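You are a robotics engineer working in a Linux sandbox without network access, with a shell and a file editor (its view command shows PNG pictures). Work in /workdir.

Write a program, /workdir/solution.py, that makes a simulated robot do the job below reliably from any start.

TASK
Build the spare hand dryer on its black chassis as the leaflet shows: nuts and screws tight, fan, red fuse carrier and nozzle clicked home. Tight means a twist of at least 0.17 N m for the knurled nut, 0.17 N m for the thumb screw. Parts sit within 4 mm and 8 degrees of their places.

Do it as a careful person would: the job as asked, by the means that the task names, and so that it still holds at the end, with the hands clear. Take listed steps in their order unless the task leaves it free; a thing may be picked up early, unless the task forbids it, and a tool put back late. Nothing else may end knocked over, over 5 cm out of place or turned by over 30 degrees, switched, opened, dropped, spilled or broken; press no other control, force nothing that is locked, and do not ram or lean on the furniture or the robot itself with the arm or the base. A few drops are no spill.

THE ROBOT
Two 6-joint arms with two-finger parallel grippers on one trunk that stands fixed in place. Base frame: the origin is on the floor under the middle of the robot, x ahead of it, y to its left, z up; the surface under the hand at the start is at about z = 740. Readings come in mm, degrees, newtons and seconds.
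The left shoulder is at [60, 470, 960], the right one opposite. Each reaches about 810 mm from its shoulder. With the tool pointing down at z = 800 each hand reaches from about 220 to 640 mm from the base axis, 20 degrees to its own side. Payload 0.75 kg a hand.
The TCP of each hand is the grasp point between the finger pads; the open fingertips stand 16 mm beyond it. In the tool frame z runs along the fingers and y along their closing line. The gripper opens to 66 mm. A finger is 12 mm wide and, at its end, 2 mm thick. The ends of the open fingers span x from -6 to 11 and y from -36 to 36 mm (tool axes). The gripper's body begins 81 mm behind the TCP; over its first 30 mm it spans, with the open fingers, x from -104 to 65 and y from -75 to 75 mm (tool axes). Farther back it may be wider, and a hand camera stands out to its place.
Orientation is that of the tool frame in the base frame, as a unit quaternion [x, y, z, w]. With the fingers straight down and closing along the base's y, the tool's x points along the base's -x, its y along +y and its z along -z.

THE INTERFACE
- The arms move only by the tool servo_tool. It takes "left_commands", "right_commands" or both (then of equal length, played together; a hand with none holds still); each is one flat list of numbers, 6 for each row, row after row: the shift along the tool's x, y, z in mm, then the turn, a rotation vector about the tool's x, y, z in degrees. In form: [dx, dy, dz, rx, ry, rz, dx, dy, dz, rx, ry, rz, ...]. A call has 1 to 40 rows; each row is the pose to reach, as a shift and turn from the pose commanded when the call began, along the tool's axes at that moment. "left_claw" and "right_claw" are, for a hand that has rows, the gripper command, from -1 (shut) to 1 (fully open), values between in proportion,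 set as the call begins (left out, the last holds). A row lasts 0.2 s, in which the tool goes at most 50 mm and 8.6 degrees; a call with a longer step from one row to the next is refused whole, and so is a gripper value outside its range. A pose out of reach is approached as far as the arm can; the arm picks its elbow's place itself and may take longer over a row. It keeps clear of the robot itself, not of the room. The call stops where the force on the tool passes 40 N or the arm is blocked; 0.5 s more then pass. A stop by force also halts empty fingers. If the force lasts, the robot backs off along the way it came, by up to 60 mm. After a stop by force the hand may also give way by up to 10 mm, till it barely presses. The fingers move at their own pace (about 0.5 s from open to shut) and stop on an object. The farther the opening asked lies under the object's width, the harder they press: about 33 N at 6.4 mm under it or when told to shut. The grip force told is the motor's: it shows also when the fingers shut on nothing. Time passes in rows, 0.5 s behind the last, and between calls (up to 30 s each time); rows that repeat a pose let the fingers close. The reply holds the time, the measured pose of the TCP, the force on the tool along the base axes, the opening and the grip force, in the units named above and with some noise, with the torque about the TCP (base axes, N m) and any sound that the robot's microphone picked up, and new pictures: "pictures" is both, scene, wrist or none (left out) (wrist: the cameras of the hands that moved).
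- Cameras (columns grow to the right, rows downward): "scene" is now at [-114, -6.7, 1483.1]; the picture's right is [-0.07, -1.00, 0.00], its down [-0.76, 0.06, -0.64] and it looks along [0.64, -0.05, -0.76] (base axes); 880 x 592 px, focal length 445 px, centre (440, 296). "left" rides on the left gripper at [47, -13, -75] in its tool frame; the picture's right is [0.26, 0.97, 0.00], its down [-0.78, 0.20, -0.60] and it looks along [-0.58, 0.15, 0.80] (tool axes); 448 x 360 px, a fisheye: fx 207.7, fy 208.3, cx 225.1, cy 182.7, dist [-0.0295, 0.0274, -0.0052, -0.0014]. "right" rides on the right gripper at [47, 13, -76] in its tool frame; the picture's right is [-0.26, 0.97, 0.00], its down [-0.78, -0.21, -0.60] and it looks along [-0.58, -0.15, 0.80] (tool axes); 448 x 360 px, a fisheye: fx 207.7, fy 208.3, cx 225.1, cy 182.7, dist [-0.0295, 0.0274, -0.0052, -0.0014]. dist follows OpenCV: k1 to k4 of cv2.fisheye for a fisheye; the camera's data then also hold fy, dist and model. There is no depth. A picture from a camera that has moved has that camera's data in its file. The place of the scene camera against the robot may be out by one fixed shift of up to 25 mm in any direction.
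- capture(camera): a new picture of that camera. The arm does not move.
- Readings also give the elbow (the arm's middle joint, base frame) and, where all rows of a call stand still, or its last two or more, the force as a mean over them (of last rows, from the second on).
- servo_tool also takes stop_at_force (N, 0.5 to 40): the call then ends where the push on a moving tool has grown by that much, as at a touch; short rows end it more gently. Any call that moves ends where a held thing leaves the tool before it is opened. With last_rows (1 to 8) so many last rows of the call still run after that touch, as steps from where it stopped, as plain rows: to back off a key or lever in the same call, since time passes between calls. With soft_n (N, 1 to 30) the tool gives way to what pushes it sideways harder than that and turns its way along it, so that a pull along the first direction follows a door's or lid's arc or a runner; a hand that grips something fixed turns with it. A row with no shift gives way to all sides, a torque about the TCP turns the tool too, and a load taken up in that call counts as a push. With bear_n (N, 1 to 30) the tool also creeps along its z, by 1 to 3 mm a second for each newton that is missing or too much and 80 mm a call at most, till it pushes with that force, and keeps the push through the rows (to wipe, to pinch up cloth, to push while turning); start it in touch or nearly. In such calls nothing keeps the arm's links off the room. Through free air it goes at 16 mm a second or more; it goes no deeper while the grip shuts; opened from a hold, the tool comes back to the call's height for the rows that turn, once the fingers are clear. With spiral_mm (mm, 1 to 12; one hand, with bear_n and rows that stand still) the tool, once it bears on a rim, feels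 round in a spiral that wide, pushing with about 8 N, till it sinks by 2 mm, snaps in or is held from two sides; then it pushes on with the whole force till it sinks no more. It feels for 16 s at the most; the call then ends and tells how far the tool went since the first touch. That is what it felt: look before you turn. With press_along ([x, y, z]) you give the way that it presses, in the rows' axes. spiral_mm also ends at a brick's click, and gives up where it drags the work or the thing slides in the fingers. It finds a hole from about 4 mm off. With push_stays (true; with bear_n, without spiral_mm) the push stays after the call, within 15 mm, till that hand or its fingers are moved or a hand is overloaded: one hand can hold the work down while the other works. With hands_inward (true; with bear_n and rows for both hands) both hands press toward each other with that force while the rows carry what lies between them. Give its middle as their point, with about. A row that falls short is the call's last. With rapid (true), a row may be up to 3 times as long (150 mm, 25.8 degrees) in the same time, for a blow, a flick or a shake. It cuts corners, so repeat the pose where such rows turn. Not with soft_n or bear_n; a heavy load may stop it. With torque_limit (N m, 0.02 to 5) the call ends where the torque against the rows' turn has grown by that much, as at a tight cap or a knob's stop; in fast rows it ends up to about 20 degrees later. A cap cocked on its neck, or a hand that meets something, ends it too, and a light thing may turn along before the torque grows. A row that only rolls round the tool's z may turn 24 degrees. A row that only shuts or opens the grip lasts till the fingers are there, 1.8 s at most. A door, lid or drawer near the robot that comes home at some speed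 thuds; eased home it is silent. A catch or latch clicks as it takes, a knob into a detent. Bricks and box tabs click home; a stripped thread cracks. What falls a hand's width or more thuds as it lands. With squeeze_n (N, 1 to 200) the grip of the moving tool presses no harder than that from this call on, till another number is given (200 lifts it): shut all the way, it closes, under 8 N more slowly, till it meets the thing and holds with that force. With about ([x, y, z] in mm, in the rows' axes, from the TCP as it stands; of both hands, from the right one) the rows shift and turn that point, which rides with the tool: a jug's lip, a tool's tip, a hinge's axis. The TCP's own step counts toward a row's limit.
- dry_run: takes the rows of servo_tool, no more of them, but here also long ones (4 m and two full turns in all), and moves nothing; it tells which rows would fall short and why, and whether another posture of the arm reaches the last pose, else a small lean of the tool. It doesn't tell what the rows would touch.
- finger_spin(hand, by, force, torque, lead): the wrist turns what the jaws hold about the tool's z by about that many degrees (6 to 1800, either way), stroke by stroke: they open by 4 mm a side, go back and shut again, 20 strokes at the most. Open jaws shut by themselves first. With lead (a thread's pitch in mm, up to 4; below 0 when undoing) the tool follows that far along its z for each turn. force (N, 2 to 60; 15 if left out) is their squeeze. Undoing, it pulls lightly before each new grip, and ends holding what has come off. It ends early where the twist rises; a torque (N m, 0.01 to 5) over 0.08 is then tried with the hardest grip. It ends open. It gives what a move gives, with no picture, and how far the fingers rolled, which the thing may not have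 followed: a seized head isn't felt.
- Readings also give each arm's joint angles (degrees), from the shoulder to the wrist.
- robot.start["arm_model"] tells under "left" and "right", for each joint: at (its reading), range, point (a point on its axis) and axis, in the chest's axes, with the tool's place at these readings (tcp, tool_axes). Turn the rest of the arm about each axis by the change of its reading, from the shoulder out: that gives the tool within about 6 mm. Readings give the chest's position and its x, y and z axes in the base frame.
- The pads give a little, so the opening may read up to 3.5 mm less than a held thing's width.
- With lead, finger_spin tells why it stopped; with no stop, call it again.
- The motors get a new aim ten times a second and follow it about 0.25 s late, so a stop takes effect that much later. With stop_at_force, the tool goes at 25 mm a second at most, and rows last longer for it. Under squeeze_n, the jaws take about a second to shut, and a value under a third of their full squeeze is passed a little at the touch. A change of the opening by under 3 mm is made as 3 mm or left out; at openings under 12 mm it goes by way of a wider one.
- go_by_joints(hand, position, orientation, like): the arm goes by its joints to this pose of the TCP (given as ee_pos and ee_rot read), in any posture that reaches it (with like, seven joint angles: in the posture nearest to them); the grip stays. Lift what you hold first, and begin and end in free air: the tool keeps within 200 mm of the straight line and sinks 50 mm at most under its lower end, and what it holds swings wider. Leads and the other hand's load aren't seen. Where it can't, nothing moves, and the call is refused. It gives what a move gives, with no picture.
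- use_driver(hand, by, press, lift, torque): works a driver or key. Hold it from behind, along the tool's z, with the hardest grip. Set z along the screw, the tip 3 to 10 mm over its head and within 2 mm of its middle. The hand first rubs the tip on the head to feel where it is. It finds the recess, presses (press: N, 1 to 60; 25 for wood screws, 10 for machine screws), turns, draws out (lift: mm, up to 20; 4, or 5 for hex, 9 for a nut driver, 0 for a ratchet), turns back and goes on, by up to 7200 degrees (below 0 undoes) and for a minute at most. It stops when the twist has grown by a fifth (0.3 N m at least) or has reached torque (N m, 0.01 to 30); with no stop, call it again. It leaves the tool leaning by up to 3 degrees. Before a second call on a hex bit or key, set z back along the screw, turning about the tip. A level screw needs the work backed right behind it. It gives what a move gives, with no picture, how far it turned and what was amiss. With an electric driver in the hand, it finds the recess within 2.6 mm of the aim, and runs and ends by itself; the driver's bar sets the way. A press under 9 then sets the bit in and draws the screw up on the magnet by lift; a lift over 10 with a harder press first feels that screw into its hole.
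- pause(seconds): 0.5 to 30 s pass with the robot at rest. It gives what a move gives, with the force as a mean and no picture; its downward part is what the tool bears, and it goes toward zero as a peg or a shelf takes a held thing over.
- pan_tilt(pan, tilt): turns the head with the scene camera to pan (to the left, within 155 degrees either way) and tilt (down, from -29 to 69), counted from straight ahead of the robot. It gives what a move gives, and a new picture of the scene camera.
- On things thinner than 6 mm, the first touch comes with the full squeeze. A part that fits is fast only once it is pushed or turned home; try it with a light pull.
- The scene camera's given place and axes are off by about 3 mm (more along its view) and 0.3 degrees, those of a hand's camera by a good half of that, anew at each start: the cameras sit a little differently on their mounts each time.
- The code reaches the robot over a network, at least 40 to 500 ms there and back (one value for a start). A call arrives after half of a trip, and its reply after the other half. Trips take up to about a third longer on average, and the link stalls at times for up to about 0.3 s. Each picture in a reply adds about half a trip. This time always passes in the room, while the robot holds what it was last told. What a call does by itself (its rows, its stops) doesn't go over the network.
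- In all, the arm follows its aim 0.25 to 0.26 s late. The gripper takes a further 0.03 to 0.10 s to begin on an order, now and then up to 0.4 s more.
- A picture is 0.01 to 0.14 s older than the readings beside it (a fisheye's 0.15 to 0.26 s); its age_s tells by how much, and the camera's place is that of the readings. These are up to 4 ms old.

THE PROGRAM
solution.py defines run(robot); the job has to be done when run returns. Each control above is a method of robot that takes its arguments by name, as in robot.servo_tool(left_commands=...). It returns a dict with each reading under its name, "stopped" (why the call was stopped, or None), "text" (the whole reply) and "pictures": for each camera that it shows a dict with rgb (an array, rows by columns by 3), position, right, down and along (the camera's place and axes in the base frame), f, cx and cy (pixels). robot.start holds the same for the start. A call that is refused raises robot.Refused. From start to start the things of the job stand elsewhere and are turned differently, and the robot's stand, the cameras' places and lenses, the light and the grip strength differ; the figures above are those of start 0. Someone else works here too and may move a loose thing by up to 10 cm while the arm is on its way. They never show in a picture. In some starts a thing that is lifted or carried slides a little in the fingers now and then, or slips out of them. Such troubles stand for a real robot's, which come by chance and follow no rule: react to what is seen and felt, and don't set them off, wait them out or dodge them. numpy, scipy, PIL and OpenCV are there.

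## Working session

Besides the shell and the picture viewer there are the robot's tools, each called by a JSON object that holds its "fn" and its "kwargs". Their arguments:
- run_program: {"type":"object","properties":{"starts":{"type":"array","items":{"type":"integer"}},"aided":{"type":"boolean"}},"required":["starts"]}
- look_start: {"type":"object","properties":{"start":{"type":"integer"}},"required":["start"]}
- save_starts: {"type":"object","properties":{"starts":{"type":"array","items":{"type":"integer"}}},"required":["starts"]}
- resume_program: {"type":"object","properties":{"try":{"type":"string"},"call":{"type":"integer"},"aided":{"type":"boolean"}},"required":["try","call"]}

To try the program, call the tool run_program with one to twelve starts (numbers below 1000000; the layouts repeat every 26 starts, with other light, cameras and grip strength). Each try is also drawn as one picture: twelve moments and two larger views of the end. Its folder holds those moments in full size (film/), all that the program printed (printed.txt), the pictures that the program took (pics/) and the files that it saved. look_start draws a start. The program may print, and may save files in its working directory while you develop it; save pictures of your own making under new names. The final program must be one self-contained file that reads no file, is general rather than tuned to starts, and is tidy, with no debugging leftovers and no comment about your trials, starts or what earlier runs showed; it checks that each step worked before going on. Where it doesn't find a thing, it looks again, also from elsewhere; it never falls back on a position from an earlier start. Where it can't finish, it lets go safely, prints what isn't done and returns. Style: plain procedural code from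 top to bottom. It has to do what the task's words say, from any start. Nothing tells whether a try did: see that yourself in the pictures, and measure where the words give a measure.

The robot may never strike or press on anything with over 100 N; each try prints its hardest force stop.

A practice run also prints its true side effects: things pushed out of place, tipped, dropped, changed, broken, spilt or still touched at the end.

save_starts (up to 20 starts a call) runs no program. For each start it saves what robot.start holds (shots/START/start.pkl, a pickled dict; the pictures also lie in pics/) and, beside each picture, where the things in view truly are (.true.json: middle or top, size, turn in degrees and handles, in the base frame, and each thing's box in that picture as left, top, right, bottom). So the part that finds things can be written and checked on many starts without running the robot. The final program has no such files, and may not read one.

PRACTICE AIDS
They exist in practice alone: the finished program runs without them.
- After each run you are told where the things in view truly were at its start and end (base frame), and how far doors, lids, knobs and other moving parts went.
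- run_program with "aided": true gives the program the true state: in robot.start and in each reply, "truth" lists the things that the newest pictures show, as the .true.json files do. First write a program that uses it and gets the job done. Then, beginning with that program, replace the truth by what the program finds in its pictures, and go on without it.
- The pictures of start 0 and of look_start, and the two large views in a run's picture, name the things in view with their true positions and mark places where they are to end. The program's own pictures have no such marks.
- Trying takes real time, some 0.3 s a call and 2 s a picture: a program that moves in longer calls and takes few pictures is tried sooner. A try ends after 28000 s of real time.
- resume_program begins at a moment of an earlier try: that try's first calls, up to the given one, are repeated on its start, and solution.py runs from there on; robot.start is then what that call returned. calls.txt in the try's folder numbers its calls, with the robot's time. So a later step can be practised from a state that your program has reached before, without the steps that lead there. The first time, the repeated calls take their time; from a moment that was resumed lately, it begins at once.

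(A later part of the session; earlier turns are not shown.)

{"fn": "resume_program", "kwargs": {"try": "017_start0", "call": 41}}

```text
start 0: the program ran to its end; ended at 630 s after 175 calls; force stops 0; side effects: none; picture: runs/018_start0/film.png
truly, at the start (base frame, mm): motor middle [508.0, 186.0, 774.0], turned -6.0 degrees; dryer cover middle [547.0, -397.0, 802.0], turned -13.0 degrees; heater cassette middle [395.0, 118.0, 777.0], turned -90.0 degrees; sensor board middle [463.0, 356.0, 746.0], turned 15.0 degrees; air filter middle [317.0, 250.0, 777.0], turned -29.0 degrees; capacitor middle [500.0, 246.0, 775.0], turned -152.0 degrees; motor mount middle [328.0, -167.0, 755.0], turned -133.0 degrees; motor mount middle [337.0, 8.0, 755.0], turned 116.0 degrees; fan wheel middle [575.0, 94.0, 758.0], turned 167.0 degrees; fuse carrier middle [646.0, 109.0, 756.0], turned 141.0 degrees; nozzle middle [360.0, -375.0, 762.0], turned -90.0 degrees; knurled nut middle [627.0, 201.0, 756.0], turned -52.0 degrees; thumb screw middle [348.0, -59.0, 760.0], turned -27.0 degrees; knurled nut middle [497.0, 47.0, 756.0], turned -100.0 degrees; thumb screw middle [360.0, -283.0, 764.0], turned 90.0 degrees; grey work board middle [485.0, -70.0, 751.0], turned -90.0 degrees
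truly, at the end (base frame, mm): motor middle [508.0, 186.0, 774.0], turned -6.0 degrees; dryer cover middle [547.0, -397.0, 802.0], turned -13.0 degrees; heater cassette middle [395.0, 118.0, 777.0], turned -90.0 degrees; sensor board middle [463.0, 356.0, 746.0], turned 15.0 degrees; air filter middle [317.0, 250.0, 777.0], turned -29.0 degrees; capacitor middle [500.0, 246.0, 775.0], turned -152.0 degrees; motor mount middle [328.0, -167.0, 755.0], turned -133.0 degrees; motor mount middle [337.0, 8.0, 755.0], turned 116.0 degrees; fan wheel middle [575.0, 94.0, 758.0], turned 167.0 degrees; fuse carrier middle [646.0, 109.0, 756.0], turned 141.0 degrees; nozzle middle [360.0, -375.0, 762.0], turned -90.0 degrees; knurled nut middle [627.0, 201.0, 756.0], turned -52.0 degrees; thumb screw middle [348.0, -59.0, 760.0], turned -27.0 degrees; knurled nut middle [497.0, 47.0, 756.0], turned -100.0 degrees; thumb screw middle [360.0, -283.0, 764.0], turned 90.0 degrees; grey work board middle [485.0, -70.0, 751.0], turned -90.0 degrees
  inspect sensor board [-57. 426.  -2.] 2 1.04 0.92
  inspect air filter [-202.  320.   29.] 2 1.6 0.01
  inspect air filter [-202.  320.   29.] 3 1.51 0.08
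  inspect air filter [-202.  320.   29.] 4 1.46 0.2
  inspect capacitor [-19. 316.  26.] 2 1.18 0.57
  inspect knurled nut [108. 271.   7.] 2 1.07 0.67
  inspect motor [-11. 256.  26.] 2 0.53 0.03
  inspect motor [-11. 256.  26.] 3 0.49 0.09
  inspect motor [-11. 256.  26.] 4 0.52 0.09
  inspect motor [-11. 256.  26.] 5 0.51 0.08
  inspect heater cassette [-124.  188.   28.] 2 1.02 0.3
  inspect fuse carrier [127. 179.   8.] 2 1.62 0.43
  inspect fan wheel [ 56. 164.   9.] 2 1.73 0.47
  inspect knurled nut [-22. 117.   7.] 2 0.99 0.75
  inspect motor mount [-183.   78.    6.] 2 0.95 0.51
  inspect thumb screw [-172.   11.   11.] 2 1.45 0.69
  inspect thumb screw [-194.  -97.    4.] 2 0.68 0.26
  inspect screw holder [-160. -186.    6.] 2 1.57 1.62
  inspect nozzle [-160. -305.   12.] 2 0.8 0.79
  inspect cover [  27. -328.   52.] 2 1.07 0.49
  inspect thumb screw [-194.  -97.    4.] 2 0.38 0.01
  inspect thumb screw [-194.  -97.    4.] 3 0.35 0.01
  inspect thumb screw [-194.  -97.    4.] 4 0.37 0.19
  inspect thumb screw [-194.  -97.    4.] 5 0.4 0.2
  inspect thumb screw [-193.  -97.    4.] 2 0.43 0.19
  inspect thumb screw [-193.  -97.    4.] 3 0.47 0.14
  inspect thumb screw [-194.  -97.    5.] 2 0.38 0.02
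  inspect thumb screw [-194.  -97.    5.] 3 0.38 0.01
  inspect thumb screw [-194.  -97.    5.] 4 0.34 0.11
  inspect thumb screw [-194.  -97.    5.] 5 0.32 0.05
Traceback (most recent call last):
  File "solution.py", line 1245, in run
    take_stock()
    ~~~~~~~~~~^^
  File "solution.py", line 1204, in take_stock
    find(part, views)
    ~~~~^^^^^^^^^^^^^
  File "solution.py", line 1190, in find
    raise Trouble('the %s is not to be found' % part['kind']['name'])
<run_path>.Trouble: the thumb screw is not to be found
```

```bash
cd /workdir; ls; wc -l src/*.py dev/*.py; cat src/00* 2>/dev/null; cat src/10_geometry.py src/20_shapes.py src/30_models.py
```

```text
ck
dev
pics
runs
shots
solution.py
src
start0
    79 src/10_geometry.py
   106 src/20_shapes.py
    87 src/30_models.py
   217 src/40_vision.py
   178 src/50_arms.py
    65 src/55_kinds.py
   115 src/60_room.py
   175 src/70_looking.py
   182 src/75_finding.py
     5 dev/a.py
    24 dev/an1.py
    12 dev/an10.py
    30 dev/an11.py
    11 dev/an2.py
    78 dev/an3.py
    79 dev/an3b.py
     8 dev/an4.py
    10 dev/an5.py
    13 dev/an6.py
    17 dev/an7.py
    13 dev/an8.py
    11 dev/an9.py
    67 dev/base.py
    25 dev/col.py
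    41 dev/edge0.py
    27 dev/fing.py
    37 dev/harness.py
    65 dev/lib.py
    35 dev/mk.py
    14 dev/mk2.py
    10 dev/mk3.py
    16 dev/mk4.py
    23 dev/mk5.py
    38 dev/recal.py
    15 dev/show.py
     9 dev/show2.py
    19 dev/t1.py
    24 dev/t2.py
    16 dev/t3.py
    11 dev/t4.py
    38 dev/vis0.py
    22 dev/x1.py
    17 dev/x2.py
    28 dev/x3.py
     8 dev/x4.py
  2120 total
"""Builds the spare hand dryer on its chassis.

All places are in the world frame: the middle of the chassis on top of the grey board, x away
from the robot, y to its left, z up. Lengths are in mm, angles in degrees, poses 4 x 4 matrices.
"""
import cv2
import numpy as np
from scipy.spatial import ConvexHull
from scipy.spatial.transform import Rotation

EYE = np.eye(4)
inv = np.linalg.inv
norm = np.linalg.norm


# ---------------------------------------------------------------- geometry

def turn(axis, degrees):
    """Rotation about 'x', 'y' or 'z'; an array of angles gives an array of poses."""
    i, j = {'x': (1, 2), 'y': (2, 0), 'z': (0, 1)}[axis]
    pose = np.zeros(np.shape(degrees) + (4, 4)) + EYE
    pose[..., i, i] = pose[..., j, j] = np.cos(np.radians(degrees))
    pose[..., j, i] = np.sin(np.radians(degrees))
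    pose[..., i, j] = -pose[..., j, i]
    return pose


def shift(x=0.0, y=0.0, z=0.0):
    offset = np.stack(np.broadcast_arrays(x, y, z), -1)
    pose = np.zeros(offset.shape[:-1] + (4, 4)) + EYE
    pose[..., :3, 3] = offset
    return pose


def twist(vector):
    """The pose made of a shift and a rotation vector."""
    pose = shift(*vector[:3])
    pose[:3, :3] = Rotation.from_rotvec(vector[3:], degrees=True).as_matrix()
    return pose


def untwist(pose):
    spin = Rotation.from_matrix(pose[..., :3, :3]).as_rotvec(degrees=True)
    return np.concatenate([pose[..., :3, 3], spin], -1)


def nudge(pose, vector):
    """The pose shifted along, and turned on its spot about, the world's axes."""
    return shift(*pose[:3, 3]) @ twist(vector) @ shift(*-pose[:3, 3]) @ pose


def gap(pose, goal):
    """The nudge that takes a pose to the goal."""
    return np.r_[goal[:3, 3] - pose[:3, 3], untwist(goal @ inv(pose))[3:]]


def apply(pose, points):
    return np.asarray(points) @ np.swapaxes(pose[..., :3, :3], -1, -2) + pose[..., None, :3, 3]


def products(*factors):
    """Every product of one pose from each factor."""
    poses = EYE[None]
    for factor in factors:
        poses = (poses[:, None] @ np.reshape(factor, (-1, 4, 4))).reshape(-1, 4, 4)
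    return poses


def grid(*ranges):
    return np.stack(np.meshgrid(*ranges, indexing='ij'), -1).reshape(-1, len(ranges))


def unit(vectors):
    return vectors / (norm(vectors, axis=-1, keepdims=True) + 1e-9)


def angle_between(a, b):
    return np.degrees(np.arccos(np.clip((unit(np.asarray(a, float)) * unit(np.asarray(b, float))).sum(-1), -1, 1)))


# ---------------------------------------------------------------- shapes: sets of coloured convex solids

def cylinder(diameter, z0, z1, x=0.0, y=0.0):
    angles = np.radians(np.arange(0, 360, 15))
    ring = np.c_[np.cos(angles), np.sin(angles)] * diameter * 0.5025 + (x, y)
    return np.array([(*corner, z) for z in (z0, z1) for corner in ring])


def block(length, width, z0, z1, x=0.0, y=0.0, rounding=0.0):
    outline = []
    for quarter, (sx, sy) in enumerate([(1, 1), (-1, 1), (-1, -1), (1, -1)]):
        for angle in np.radians(90 * quarter + np.linspace(0, 90, 5 if rounding else 1)):
            outline.append((x + sx * (length / 2 - rounding) + rounding * np.cos(angle),
                            y + sy * (width / 2 - rounding) + rounding * np.sin(angle)))
    return np.array([(*corner, z) for z in (z0, z1) for corner in outline])


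def solid(corners, colour, spacing=3.0):
    """A convex solid, with points along its edges and points over its skin."""
    hull = ConvexHull(corners)
    normals = hull.equations[:, :3]
    creases = {}
    for face, (triangle, neighbours) in enumerate(zip(hull.simplices, hull.neighbors)):
        for k, other in enumerate(neighbours):
            if normals[face] @ normals[other] < 0.9999:
                creases[tuple(sorted(np.delete(triangle, k)))] = normals[face], normals[other]
    edges = []
    for (a, b), (face1, face2) in sorted(creases.items()):
        line = corners[b] - corners[a]
        count = int(norm(line) / spacing + 0.77) or 1
        for part in (np.arange(count) + 0.5) / count:
            edges.append([corners[a] + part * line, line / count, face1, face2])
    triangles = corners[hull.simplices]
    areas = norm(np.cross(triangles[:, 1] - triangles[:, 0], triangles[:, 2] - triangles[:, 0]), axis=1) / 2
    count = int(areas.sum() / (1.5 * spacing) ** 2) + 12
    faces = np.searchsorted(np.cumsum(areas), (np.arange(count) + 0.5) / count * areas.sum())
    weights = np.random.default_rng(0).dirichlet(np.ones(3), count)
    return dict(corners=corners, planes=np.unique(hull.equations.round(5), axis=0), flat=False,
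                edges=np.array(edges), dark=np.full(len(edges), colour == 'black'),
                skin=np.stack([(triangles[faces] * weights[..., None]).sum(1), normals[faces]], 1),
                area=np.full(count, areas.sum() / count), colour=np.full(count, colour, object))


def mark(corners, colour, facing=(0, 0, 1), spacing=3.0):
    """A hole, pocket or print on a face: the side of a thin solid that looks along facing."""
    piece = solid(corners, colour, spacing)
    rim = (piece['edges'][:, 2:] @ facing).max(1) > 0.8
    top = piece['skin'][:, 1] @ facing > 0.8
    edges = piece['edges'][rim]
    swap = edges[:, 3] @ facing > 0.8
    edges[swap] = edges[swap][:, [0, 1, 3, 2]]
    return dict(piece, flat=True, edges=edges, dark=piece['dark'][rim], skin=piece['skin'][top],
                area=piece['area'][top], colour=piece['colour'][top])


def end_marks(diameter, height, colour):
    return [mark(cylinder(diameter, height - 0.1, height), colour), mark(cylinder(diameter, 0, 0.1), colour, (0, 0, -1))]


def side_marks(length, thickness, z0, z1, colour, x=0.0):
    return [mark(block(length, 0.1, z0, z1, x, side * (thickness / 2 - 0.05)), colour, (0, side, 0)) for side in (1, -1)]


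def depth_in(planes, points):
    """How deep the points lie in a convex solid; negative outside."""
    return -(points @ planes[:, :3].T + planes[:, 3]).max(-1)


def shape(*pieces):
    """Joins solids and marks, leaving out what one of them buries of another."""
    joined = {key: [] for key in ('edges', 'dark', 'printed', 'skin', 'area', 'colour')}
    for piece in pieces:
        edges, skin = np.ones(len(piece['edges']), bool), np.ones(len(piece['skin']), bool)
        for other in pieces:
            if other is not piece and not (piece['flat'] and not other['flat']):
                edges &= depth_in(other['planes'], piece['edges'][:, 0]) < 0.2
                skin &= depth_in(other['planes'], piece['skin'][:, 0] + 0.02 * piece['skin'][:, 1]) < -0.1 * other['flat']
        joined['printed'].append(np.full(edges.sum(), piece['flat']))
        for key in ('edges', 'dark'):
            joined[key].append(piece[key][edges])
        for key in ('skin', 'area', 'colour'):
            joined[key].append(piece[key][skin])
    bodies = [piece for piece in pieces if not piece['flat']]
    return dict({key: np.concatenate(value) for key, value in joined.items()},
                hulls=[body['planes'] for body in bodies], solids=[body['corners'] for body in bodies],
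                corners=np.vstack([body['corners'] for body in bodies]))


def surface_points(corners, spacing):
    piece = solid(corners, 'any', spacing)
    sharp = (piece['edges'][:, 2] * piece['edges'][:, 3]).sum(1) < 0.85
    return np.vstack([corners, piece['edges'][sharp, 0], piece['skin'][:, 0]])


def hidden(points, eye, hulls):
    """Which points lie behind one of the convex solids, seen from the eye."""
    rays = points - eye
    end = 1 - 0.4 / norm(rays, axis=1)
    behind = np.zeros(len(points), bool)
    for planes in hulls:
        slope = rays @ planes[:, :3].T + 1e-9
        cut = (-planes[:, 3] - 0.2 - planes[:, :3] @ eye) / slope
        behind |= np.where(slope < 0, cut, 0).max(1) < np.minimum(np.where(slope > 0, cut, 1).min(1), end)
    return behind


# ---------------------------------------------------------------- what the things look like

TONE = np.array([[1 / 3, 1 / 3, 1 / 3], [0.7, -0.7, 0], [0.35, 0.35, -0.7]], np.float32).T
COLOUR_WEIGHT = 0.15
# For each colour: its worth, and the middle and the reach of its lightness, hue and saturation.
ANY = 1e3
COLOURS = {
    'black': (1.0, (-1.8, 0, 0), (1.25, ANY, 0.4)), 'dark': (1.0, (-1.8, 0, 0), (1.3, ANY, 0.4)),
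    'brass': (1.0, (0, 72, 0.95), (ANY, 12, 0.6)), 'orange': (1.0, (0, 52, 1.05), (ANY, 14, 0.7)),
    'red': (1.0, (0, 30, 1.1), (ANY, 12, 0.87)), 'tan': (1.0, (-0.3, 67, 0.35), (0.9, 18, 0.18)),
    'purple': (1.0, (0, -52, 0.5), (ANY, 28, 0.36)), 'blue': (1.0, (0, -120, 0.6), (ANY, 24, 0.43)),
    'green': (1.0, (0, 158, 0.8), (ANY, 30, 0.65)), 'wood': (1.0, (-0.3, 60, 0.6), (0.9, 14, 0.33)),
    'label': (3.0, (0, 75, 0.9), (ANY, 14, 0.55)), 'contact': (3.0, (0, 68, 0.7), (ANY, 20, 0.55)),
    'silver': (2.0, (0, 0, 0), (ANY, ANY, 0.22)), 'grille': (0.5, (-1.2, 0, 0.15), (0.65, ANY, 0.25)),
    'pleats': (0.5, (-0.3, 0, 0), (0.6, ANY, 0.2)), 'white': (0.1, (0.4, 0, 0), (0.28, ANY, 0.2))}

DECK = 15.3
STUDS = [(46.0, 58.0), (46.0, -58.0)]
POSTS = [(86.0, 69.0), (-86.0, -69.0)]
CHASSIS = shape(
    solid(block(200.3, 170.4, 1.1, DECK, rounding=10), 'black', 5),
    *[solid(cylinder(4.6, DECK, 43, *stud), 'steel', 4) for stud in STUDS],
    *[solid(cylinder(12, DECK, 92, *post), 'steel', 4) for post in POSTS],
    mark(block(23.7, 73.7, DECK - 0.1, DECK, -32.2, 0), 'black'),
    mark(block(17.7, 63.7, DECK - 0.1, DECK, -76.2, 0), 'black'),
    mark(block(61.7, 19.7, DECK - 0.1, DECK, -28.2, -66), 'black'),
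    mark(block(17.7, 31.7, DECK - 0.1, DECK, -68.2, 60), 'black'),
    mark(cylinder(27.7, DECK - 0.1, DECK, -14.2, 62), 'black'))
BOARD = shape(solid(block(340, 780, -9, 0, -35, 0, rounding=12), 'board', 10))
BACKDROP = shape(solid(block(150, 440, -9, 340, 275, 10), 'paper', 100), solid(block(200, 600, -9, 100, 250, -480), 'cloth', 100))
HOLDER = shape(solid(block(30, 90, 0, 14, rounding=4), 'wood'))

# Each part stands upright in its own frame, with the origin under its middle.
MOUNT = shape(solid(cylinder(19.6, 0, 12), 'black', 2), *end_marks(6.9, 12, 'black'))
MOTOR = shape(
    solid(block(139.5, 29.5, 0, 3.2, rounding=8), 'steel'),
    solid(cylinder(42.8, 3.2, 33.7), 'steel'),
    solid(cylinder(11.5, 33.7, 35.1), 'brass', 2),
    solid(cylinder(4.3, 35.1, 49.4), 'steel', 2),
    solid(cylinder(43.2, 12, 27)[[4, 5, 6, 7, 8, 28, 29, 30, 31, 32]], 'label'),
    *[mark(cylinder(6.7, 3.1, 3.2, x), 'hole', spacing=2) for x in (58, -58)])
NUT = shape(solid(cylinder(22.5, 0, 14), 'brass', 2), *end_marks(5.8, 14, 'black'))
FAN = shape(
    solid(cylinder(55.8, 0, 18.6), 'orange'),
    mark(cylinder(42.6, 18.5, 18.6), 'orange'),
    mark(cylinder(13.7, 15.6, 15.7), 'orange'),
    mark(cylinder(4.6, 15.6, 15.7), 'hole'))
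FILTER = shape(solid(block(57.3, 15.7, 0, 55.8), 'blue'), *side_marks(49.2, 15.7, 10.8, 52, 'pleats'))
HEATER = shape(solid(block(69.4, 19.7, 0, 55.7), 'tan'), *side_marks(56.1, 19.7, 15.2, 50.4, 'grille'))
FUSE = shape(solid(block(27.7, 13.4, 0, 27.8), 'red', 2),
             *side_marks(6, 13.4, 1.9, 8.8, 'contact', 8), *side_marks(6, 13.4, 1.9, 8.8, 'contact', -8))
CAPACITOR = shape(solid(cylinder(23.6, 0, 50.5), 'purple'), mark(cylinder(19.6, 50.4, 51.6), 'silver'))
SENSOR = shape(solid(block(59.7, 13.9, 0, 12.4), 'white'), solid(block(55.5, 2.7, 12.4, 54.8), 'green'),
               solid(block(23.9, 8.9, 36, 49.2), 'dark'))
COVER = shape(
    solid(block(208, 177.8, 0, 88.6, rounding=12), 'white', 6),
    solid(cylinder(44.8, 91.6, 107, -36), 'white'),
    mark(cylinder(37.3, 106.9, 107, -36), 'black'),
    mark(block(11.3, 28.8, 91.5, 91.6, -80.3, rounding=2), 'black'),
    *[mark(cylinder(7.4, 91.5, 91.6, *post), 'black', spacing=2) for post in POSTS])
SCREW = shape(solid(cylinder(24, 10.8, 22.2), 'dark', 2), solid(cylinder(5, 0, 10.8), 'steel', 2))
NOZZLE = shape(solid(cylinder(53.3, 0, 26), 'chrome'),
               *[mark(block(2 * np.sqrt(23.2 ** 2 - y ** 2), 3.7, 25.9, 26, 0, y), 'black') for y in np.arange(-3.5, 4) * 5.9])

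# The gripper in its tool frame; a finger's y counts outward from its inner face.
FINGER_TIP = np.array([(x, y, 15.0) for x in (-1.0, 8.9) for y in (-0.1, 1.0)]
                      + [(x, y, -15.0) for x in (-14.6, 13.8) for y in (4.3, 17.8)])
FINGER_BLADE = np.array([(x, y, z) for xs, ys, z in [((-14.6, 13.8), (4.3, 17.8), -15.0), ((-28, 20), (8, 28), -50)]
                         for x in xs for y in ys])
FINGER_ROOT = np.array([(x, y, z) for y in (7.0, 30.0) for x, z in
                        [(18, -38), (26, -42), (29, -50), (27, -58), (20, -66), (20, -85), (-28, -85), (-28, -50)]])
HAND_BODY = [block(68, 158, -109, -77, -5), block(43, 74, -104, -58, 47), block(83, 58, -139, -88, -67),
             cylinder(84, -235, -105)]


def fingers(opening, pieces=(FINGER_TIP, FINGER_BLADE, FINGER_ROOT)):
    return [(piece + (0, opening / 2, 0)) * (1, side, 1) for side in (1, -1) for piece in pieces]


FINGER_POINTS = np.vstack([surface_points(FINGER_TIP, 5), surface_points(FINGER_BLADE, 8),
                           surface_points(FINGER_ROOT, 14)])
BODY_POINTS = np.vstack([surface_points(corners, 18) for corners in HAND_BODY])


def hand_points(opening):
    return np.vstack(fingers(opening, [FINGER_POINTS]) + [BODY_POINTS])
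```

```bash
cd /workdir; cat src/40_vision.py src/50_arms.py
```

```text
# ---------------------------------------------------------------- fitting shapes to pictures

def project(view, points):
    local = (points - view['pose'][:3, 3]) @ view['pose'][:3, :3]
    if view['lens'] is None:
        scale = 1 / np.maximum(local[..., 2], 1)
    else:
        side = np.hypot(local[..., 0], local[..., 1]) + 1e-9
        angle = np.minimum(np.arctan2(side, local[..., 2]), 1.6)
        scale = angle * np.polyval(view['lens'], angle * angle) / side
    return local[..., :2] * scale[..., None] * view['focal'] + view['centre']


def project_with_slopes(view, points):
    """The pixels of points, and how far they move for a mm along x, y and z."""
    pixels = project(view, points + np.r_[np.zeros((1, 3)), 0.1 * np.eye(3)][:, None])
    return pixels[0], np.moveaxis(pixels[1:] - pixels[0], 0, -1) * 10


def sample(image, pixels):
    """The image's values at an array of pixels; zero outside of it."""
    pixels = np.asarray(pixels, np.float32)
    if pixels.size == 0:
        return np.zeros(pixels.shape[:-1] + image.shape[2:], np.float32)
    values = cv2.remap(image, pixels.reshape(len(pixels), -1, 2), None, cv2.INTER_LINEAR)
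    return values.reshape(pixels.shape[:-1] + image.shape[2:])


def camera_pose(picture):
    pose = shift(*picture['position'])
    pose[:3, :3] = Rotation.from_matrix(np.c_[picture['right'], picture['down'], picture['along']]).as_matrix()
    return pose


def make_view(picture, pose):
    """A picture with its camera's pose, its clear part and the directions of its edges."""
    rgb = np.asarray(picture['rgb'], np.float32)
    fisheye = picture.get('model') == 'fisheye'
    view = dict(rgb=rgb, pose=pose, lens=np.r_[picture['dist'][::-1], 1] if fisheye else None,
                focal=np.array([picture['f'], picture.get('fy', picture['f'])]),
                centre=np.array([picture['cx'], picture['cy']]) - 0.5,
                clear=np.zeros(rgb.shape[:2], np.float32), tone=rgb @ TONE, white=np.full(3, 150.0), hues={},
                blockers=[])
    view['clear'][3:-3, 3:-3] = 1
    if fisheye:
        rows, columns = np.indices(rgb.shape[:2])
        view['clear'] *= np.hypot(columns - view['centre'][0], rows - view['centre'][1]) < 1.04 * picture['f']
    smooth = cv2.GaussianBlur(view['tone'], (0, 0), 0.9)
    dx, dy = cv2.Sobel(smooth, -1, 1, 0) / 8, cv2.Sobel(smooth, -1, 0, 1) / 8
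    tensor = np.dstack([(dx * dx - dy * dy).sum(2), (2 * dx * dy).sum(2), (dx * dx + dy * dy).sum(2)])
    tensor = cv2.GaussianBlur(tensor, (0, 0), 0.8)
    view['grain'] = tensor[..., :2] / (tensor[..., 2] + (1.5 + 0.02 * smooth[..., 0]) ** 2)[..., None]
    return view


def blank_out(view, form, pose, margin=3):
    """Takes the pixels that a shape covers out of the view's clear part."""
    for corners in form['solids']:
        lines = corners[:, None, None] + (corners - corners[:, None])[:, ::len(corners) // 12 + 1, None] * [[0], [0.2], [0.5]]
        outline = cv2.convexHull(np.clip(project(view, apply(pose, lines.reshape(-1, 3))), -999, 1999).round().astype(np.int32))
        cv2.fillConvexPoly(view['clear'], outline, 0)
        cv2.polylines(view['clear'], [outline], True, 0, 2 * margin)


def placed_hulls(form, pose):
    return [planes @ inv(pose) for planes in form['hulls']]


def seen_edges(form, pose, view, stride=1):
    """The shape's edge points that the camera can see. For each: its place, pixel, slopes, the
    direction across the edge, its length in pixels and which side must be lighter (0: either)."""
    eye = apply(inv(pose), view['pose'][:3, 3])[0]
    edges, printed, dark = form['edges'][::stride], form['printed'][::stride], form['dark'][::stride]
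    facing = (edges[:, 2:] * unit(eye - edges[:, :1])).sum(-1).T
    front1, front2 = facing > 0
    sharp = (edges[:, 2] * edges[:, 3]).sum(1) < 0.85
    chosen = np.nonzero(np.where(printed, facing[0] > 0.25, np.where(sharp, front1 | front2, front1 != front2)))[0]
    if len(form['hulls']) > 1:
        chosen = chosen[~hidden(edges[chosen, 0], eye, form['hulls'])]
    chosen = chosen[~hidden(apply(pose, edges[chosen, 0]), view['pose'][:3, 3], view['blockers'])]
    points, along, face1, face2 = np.moveaxis(edges[chosen] @ pose[:3, :3].T, 1, 0)
    points = points + pose[:3, 3]
    pixels, slopes = project_with_slopes(view, points)
    along = np.einsum('nij,nj->ni', slopes, along)
    across = unit(along[:, ::-1] * (1, -1))
    lighter = np.where((front1 & front2)[chosen, None], (face1 - face2) * np.sign(face1 - face2)[:, 2:], face1 + face2)
    lighter = np.where(printed[chosen, None], face2, lighter)
    sign = np.sign(np.einsum('ni,nij,nj->n', across, slopes, lighter)) * dark[chosen]
    return points, pixels, slopes, across, norm(along, axis=1) * stride, sign


def edge_offsets(view, pixels, across, sign, radius):
    """How far across from each pixel the picture has an edge, and how sure that is."""
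    steps = np.arange(-radius - 1, radius + 1.1, 0.5)
    line = pixels[:, None] + across[:, None] * steps[:, None]
    along = across[:, None, ::-1] * (1, -1)
    profile = sum(sample(view['tone'], line + along * side) for side in (-1.3, 0, 1.3)) / 3
    change = profile[:, 2:] - profile[:, :-2]
    strength = norm(change, axis=2) * (change[..., 0] * sign[:, None] >= 0)
    before, here, after = strength[:, :-2], strength[:, 1:-1], strength[:, 2:]
    contrast = here / (profile[:, 2:-2, 0] + 30) * ((here >= before) & (here > after))
    best = np.arange(len(pixels)), (np.minimum(contrast, 0.16) * np.exp(-(steps[2:-2] / radius) ** 2)).argmax(1)
    bend = np.minimum(before[best] - 2 * here[best] + after[best], -1e-6)
    offsets = steps[2:-2][best[1]] + np.clip(0.25 * (before[best] - after[best]) / bend, -0.3, 0.3)
    found = pixels + across * offsets[:, None]
    aligned = (sample(view['grain'], found) * doubled(across)).sum(1)
    return offsets, np.clip(contrast[best] / 0.03 - 0.6, 0, 1) * np.clip(aligned * 4, 0, 1)


def doubled(directions):
    return np.c_[directions[:, 0] ** 2 - directions[:, 1] ** 2, 2 * directions[:, 0] * directions[:, 1]]


def fit(form, pose, views, spread, radii=(5, 4, 3, 2, 2), expected=None):
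    """Moves a shape's edges onto those of the pictures, as far as the spread (the standard
    deviations or the covariance of a nudge) around the expected pose allows. Returns the pose,
    the information that the pictures gave, and the matched and the visible edge length in pixels."""
    expected = pose if expected is None else expected
    prior = inv(np.diag(np.square(spread)) if np.ndim(spread) == 1 else spread)
    for radius in radii:
        rows = []
        for view in views:
            points, pixels, slopes, across, length, sign = seen_edges(form, pose, view)
            offsets, sure = edge_offsets(view, pixels, across, sign, radius)
            pull = np.einsum('ni,nij->nj', across, slopes)
            spin = np.radians(np.cross(points - pose[:3, 3], pull))
            rows.append(np.c_[pull, spin, offsets, sure, length * (sample(view['clear'], pixels) > 0.99)])
        rows = np.vstack(rows)
        jacobian, (offsets, sure, length) = rows[:, :6], rows[:, 6:].T
        step = np.zeros(6)
        for scale in np.maximum(np.array([1, 0.5, 0.25, 0.2]) * radius, 0.5):
            weight = sure * np.minimum(length, 6) / 3 / (1 + ((offsets - jacobian @ step) / scale) ** 2) ** 2
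            information = jacobian.T @ (jacobian * weight[:, None])
            step = np.linalg.solve(information + prior, jacobian.T @ (weight * offsets) + prior @ gap(pose, expected))
        pose = nudge(pose, step)
    matched = (length * sure * np.exp(-((offsets - jacobian @ step) / 1.1) ** 2)).sum()
    return pose, information, matched, length.sum()


def balance(view, blockers):
    """Takes the colour of the lit grey board as the view's white."""
    points = grid(np.arange(-200, 131, 10), np.arange(-385, 386, 10), [0])
    pixels = project(view, points[~hidden(points, view['pose'][:3, 3], blockers)])
    colours = sample(view['rgb'], pixels[sample(view['clear'], pixels) > 0.99])
    if len(colours) > 20:
        level = np.percentile(colours.sum(1), [45, 85])
        view['white'] = np.median(colours[(colours.sum(1) >= level[0]) & (colours.sum(1) <= level[1])], 0)
    view['hues'] = {}


def colour_features(view):
    """Per pixel: lightness against the board, hue and saturation."""
    red, green, blue = np.moveaxis(cv2.GaussianBlur(view['rgb'], (0, 0), 0.7) / view['white'].astype(np.float32), 2, 0)
    light = (red + green + blue) / 3 + 0.05
    redness, yellowness = (red - green) / light, ((red + green) / 2 - blue) / light
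    hue = (np.degrees(np.arctan2(yellowness, redness)) + 160) % 360 - 160
    return np.dstack([np.log(light), hue, np.hypot(redness, yellowness)])


def likeness(view, colour):
    """Per pixel: how much it speaks for (above zero) or against a colour, or for a busy pattern.
    Glare speaks against none."""
    if colour not in view['hues']:
        if 'features' not in view['hues']:
            view['hues']['features'] = colour_features(view)
        if colour == 'busy':
            likely = 2 * norm(view['grain'], axis=2) - 1
        else:
            worth, middle, reach = COLOURS[colour]
            distance = np.square(np.square((view['hues']['features'] - np.float32(middle)) / np.float32(reach)))
            likely = worth * (2 / (1 + distance @ np.ones(3, np.float32)) - 1)
            if colour != 'white':
                likely = np.maximum(likely, worth * np.clip(view['hues']['features'][..., 0] * 8 - 1.8, -1, 0))
        view['hues'][colour] = (likely * view['clear']).astype(np.float32)
    return view['hues'][colour]


def colour_scores(form, pose, view, shifts, stride=1):
    """How well the colours of a shape's skin agree with the view, for each shift of the shape."""
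    eye = apply(inv(pose), view['pose'][:3, 3])[0]
    skin = form['skin'][::stride]
    rays = eye - skin[:, 0]
    area = form['area'][::stride] * stride * (rays * skin[:, 1]).sum(1) / norm(rays, axis=1) ** 3 * view['focal'][0] ** 2
    chosen = np.nonzero(area > 0)[0]
    if len(form['hulls']) > 1:
        chosen = chosen[~hidden(skin[chosen, 0], eye, form['hulls'])]
    chosen = chosen[~hidden(apply(pose, skin[chosen, 0]), view['pose'][:3, 3], view['blockers'])]
    pixels, slopes = project_with_slopes(view, apply(pose, skin[chosen, 0]))
    pixels = pixels[:, None] + shifts @ np.swapaxes(slopes, 1, 2)
    colours, area = form['colour'][::stride][chosen], area[chosen]
    scores = np.zeros(len(shifts))
    for colour in set(colours) & set(COLOURS):
        scores += area[colours == colour] @ sample(likeness(view, colour), pixels[colours == colour])
    return scores


def suits(form, pose, views, shifts=np.zeros((1, 3))):
    """How well a shape's edges and colours suit the views, for each shift, and how many pixels of edge show."""
    scores, shown = np.zeros(len(shifts)), 0.0
    edge_stride, skin_stride = len(form['edges']) // 500 * 2 + 1, len(form['skin']) // 250 + 1
    for view in views:
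        _, pixels, slopes, across, length, _ = seen_edges(form, pose, view, edge_stride)
        shown += length @ sample(view['clear'], pixels)
        pixels = pixels[:, None] + shifts @ np.swapaxes(slopes, 1, 2)
        aligned = np.einsum('nkc,nc->nk', sample(view['grain'], pixels), doubled(across))
        scores += length @ ((aligned - 0.3) * sample(view['clear'], pixels))
        scores += COLOUR_WEIGHT * colour_scores(form, pose, view, shifts, skin_stride if len(shifts) > 1 else 1)
    return scores, shown


def slide(form, poses, views, reach, step):
    """Slides each pose over the table by up to reach to where it best suits the views.
    Returns the poses so found, the best first."""
    shifts = grid(*[np.arange(-reach, reach + 0.01, step)] * 2, [0])
    scores = np.array([suits(form, pose, views, shifts)[0] for pose in poses])
    return [shift(*shifts[scores[k].argmax()]) @ poses[k] for k in np.argsort(-scores.max(1))]

# ---------------------------------------------------------------- the arms

# Joints here: waist, shoulder and elbow (both positive downward), forearm roll, wrist bend, tool roll.
UPPER_ARM, FOREARM, HAND_LENGTH = 305.9, 300.0, 199.7
JOINT_ZERO = np.array([0, 78.77, 11.22, 0, 0, 0])
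JOINT_LOW = np.array([-120, -150, 22, -160, 14, -170])
JOINT_HIGH = np.array([120, -11, 160, 160, 120, 170])
WIDEST = 66.0

STATE = dict(robot=None, reading=None, origin=EYE, chassis=EYE)
ARMS = {}
PARTS = []


class Trouble(Exception):
    """A step did not go as it should."""


def call(control, **arguments):
    reply = getattr(STATE['robot'], control)(**arguments)
    if 'left_ee_pos' in reply:
        STATE['reading'] = reply
    return reply


def reading(arm, name):
    return np.array(STATE['reading'][arm['name'] + '_' + name], float)


def forward(arm, q):
    """The tool's pose in the base frame as the robot itself reckons it."""
    q0, q1, q2, q3, q4, q5 = np.moveaxis(q, -1, 0)
    return (shift(*arm['shoulder']) @ turn('z', q0) @ turn('y', q1) @ shift(UPPER_ARM) @ turn('y', q2) @ shift(FOREARM)
            @ turn('x', q3) @ turn('y', q4) @ turn('x', q5) @ shift(HAND_LENGTH) @ turn('y', 90))


def shoulder_and_elbow(out, up):
    bend = np.arccos(np.clip((out ** 2 + up ** 2 - UPPER_ARM ** 2 - FOREARM ** 2) / (2 * UPPER_ARM * FOREARM), -1, 1))
    rise = np.arctan2(up, out) + np.arctan2(FOREARM * np.sin(bend), UPPER_ARM + FOREARM * np.cos(bend))
    return np.degrees(-rise), np.degrees(bend)


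def backward(arm, poses):
    x, y, z = np.moveaxis(poses[..., :3, 3] - HAND_LENGTH * poses[..., :3, 2] - arm['shoulder'], -1, 0)
    waist = np.degrees(np.arctan2(y, x))
    shoulder, elbow = shoulder_and_elbow(np.hypot(x, y), z)
    wrist = turn('y', -shoulder - elbow) @ turn('z', -waist) @ poses @ turn('y', -90)
    return np.stack([waist, shoulder, elbow, np.degrees(np.arctan2(wrist[..., 1, 0], -wrist[..., 2, 0])),
                     np.degrees(np.arccos(np.clip(wrist[..., 0, 0], -1, 1))),
                     np.degrees(np.arctan2(wrist[..., 0, 1], wrist[..., 0, 2]))], -1)


def jacobian(arm, q):
    """The tool's nudge for a degree of each joint."""
    pose = forward(arm, q)
    return np.array([gap(pose, moved) for moved in forward(arm, q + 0.01 * np.eye(6))]).T * 100


def joints(arm):
    """The measured joints, with the finer reading of the tool's place worked in."""
    q = (reading(arm, 'joint angles')[[0, 1, 3, 4, 5, 6]] - JOINT_ZERO) * arm['signs']
    return q + np.linalg.pinv(jacobian(arm, q)[:3]) @ (reading(arm, 'ee_pos') - forward(arm, q)[:3, 3])


def footing(arm, tuning):
    return shift(*-STATE['origin'][:3, 3]) @ shift(*arm['shoulder']) @ twist(tuning[6:12]) @ shift(*-arm['shoulder'])


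def tool_pose(arm, q=None, tuning=None):
    """Where the tool truly is in the world. The tuning holds the errors of the joints' zeros,
    of the arm's footing and of the camera's mount."""
    tuning = arm['tuning'] if tuning is None else tuning
    return footing(arm, tuning) @ forward(arm, (joints(arm) if q is None else q) + tuning[:6])


def solve(arm, poses):
    return backward(arm, inv(footing(arm, arm['tuning'])) @ poses) - arm['tuning'][:6]


def leeway(q):
    """Degrees to the nearest end of a joint's range; negative out of reach."""
    return np.minimum(q - JOINT_LOW, JOINT_HIGH - q).min(-1)


def make_arm(name, start):
    side = 1 if name == 'left' else -1
    arm = dict(name=name, side=side, signs=np.array([-side, 1, 1, -side, 1, -side]), held=None, sightings=[],
               shoulder=np.array(start['chest position']).round() + (60, 470 * side, 0), tuning=np.zeros(18),
               play=np.array([0.25, 0.72, 0.25, 0.1, 0.12, 0.2]), sag=np.array([0, 1.0, 0.8, 0, 0, 0]))
    arm['mount'] = inv(forward(arm, joints(arm))) @ camera_pose(start['pictures'][name])
    arm['command'] = joints(arm) - arm['sag']
    return arm


def send(arm, commands, opening=None, **options):
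    """Plays joint commands, one a row, and keeps track of the last command."""
    if opening is not None:
        options[arm['name'] + '_claw'] = float(np.clip(2 * opening / WIDEST - 1, -1, 1))
    for first in range(0, len(commands), 40):
        batch = np.array(commands[first:first + 40])
        rows = untwist(inv(forward(arm, arm['command'])) @ forward(arm, batch))
        reply = call('servo_tool', **{arm['name'] + '_commands': rows.ravel().tolist()}, **options)
        if reply['stopped']:
            arm['command'] = joints(arm) - arm['sag']
            break
        arm['command'] = batch[-1]
    return reply


def stay(arm, rows=1, opening=None, **options):
    return send(arm, [arm['command']] * rows, opening, **options)


def paced(arm, path, pace):
    """Cuts a joint path into rows of at most pace mm, with a soft start and end."""
    steps = np.linspace(0, len(path) - 1, 8 * len(path))
    path = np.column_stack([np.interp(steps, np.arange(len(path)), column) for column in np.transpose(path)])
    poses = forward(arm, path)
    moves = untwist(inv(poses[:-1]) @ poses[1:])
    effort = np.r_[0, np.cumsum(np.maximum(norm(moves[:, :3], axis=1) / pace, norm(moves[:, 3:], axis=1) / 7.5) + 1e-9)]
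    count = int(effort[-1] + 3)
    speeds = np.minimum(np.minimum(np.arange(1, count + 1) / 2, np.arange(count, 0, -1) / 3), 1)
    marks = np.cumsum(speeds) / speeds.sum() * effort[-1]
    return np.column_stack([np.interp(marks, effort, column) for column in path.T])


def glide(arm, legs, free=True, **options):
    """Takes the joints along paths, each at its pace. Each joint sags and sticks, so its command
    leads it by its play; in free air the sag is learnt anew from where the joint comes to rest."""
    start = joints(arm)
    lead = np.clip(arm['command'] + arm['sag'] - start, -arm['play'], arm['play'])
    commands, last = [arm['command']], start
    for path, pace in legs:
        if len(legs) > 1 and abs(path - last).max() < 0.05:
            continue
        for q in paced(arm, np.vstack([last, path]), pace):
            lead = np.clip(lead + (q - last) * 20, -arm['play'], arm['play'])
            commands += in_rows(arm, commands[-1], q + lead - arm['sag'])
            last = q
    reply = send(arm, commands[1:] or commands, **options)
    if free and not reply['stopped']:
        end = joints(arm)
        driven = (abs(lead) > 0.99 * arm['play']) & (abs(end - start) > 0.06)
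        trust = np.clip(abs(end - start).max() / 8, 0.5, 1)
        arm['sag'] = arm['sag'] + driven * trust * (end + lead - arm['command'] - arm['sag'])
    return reply


def in_rows(arm, command, following):
    """A step from one command to the next, in as many rows as it takes."""
    step = untwist(inv(forward(arm, command)) @ forward(arm, following))
    return list(np.linspace(command, following, int(max(norm(step[:3]) / 48, norm(step[3:]) / 8.4)) + 2)[1:])


def straight(arm, goal):
    """The joint path that takes the tool to the goal along a line."""
    start = tool_pose(arm)
    whole = gap(start, goal)
    count = int(norm(whole[:3]) / 8 + norm(whole[3:]) / 4) + 1
    return solve(arm, np.array([nudge(start, whole * (k + 1) / count) for k in range(count)]))


def move(arm, goal, pace=25.0, **options):
    path = straight(arm, goal)
    if leeway(path).min() < -4.5:
        raise Trouble('the arm does not reach')
    return glide(arm, [(path, pace)], **options)


def settle(arm, goal, point=(0, 0, 10), within=0.6, tries=5):
    """Brings a point of the tool to where it lies in the goal pose."""
    for _ in range(tries):
        miss = (apply(goal, point) - apply(tool_pose(arm), point))[0]
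        if norm(miss * (1, 1, 0.5)) < within and norm(gap(tool_pose(arm), goal)[3:]) < 1.2 * within:
            break
        move(arm, goal)
```

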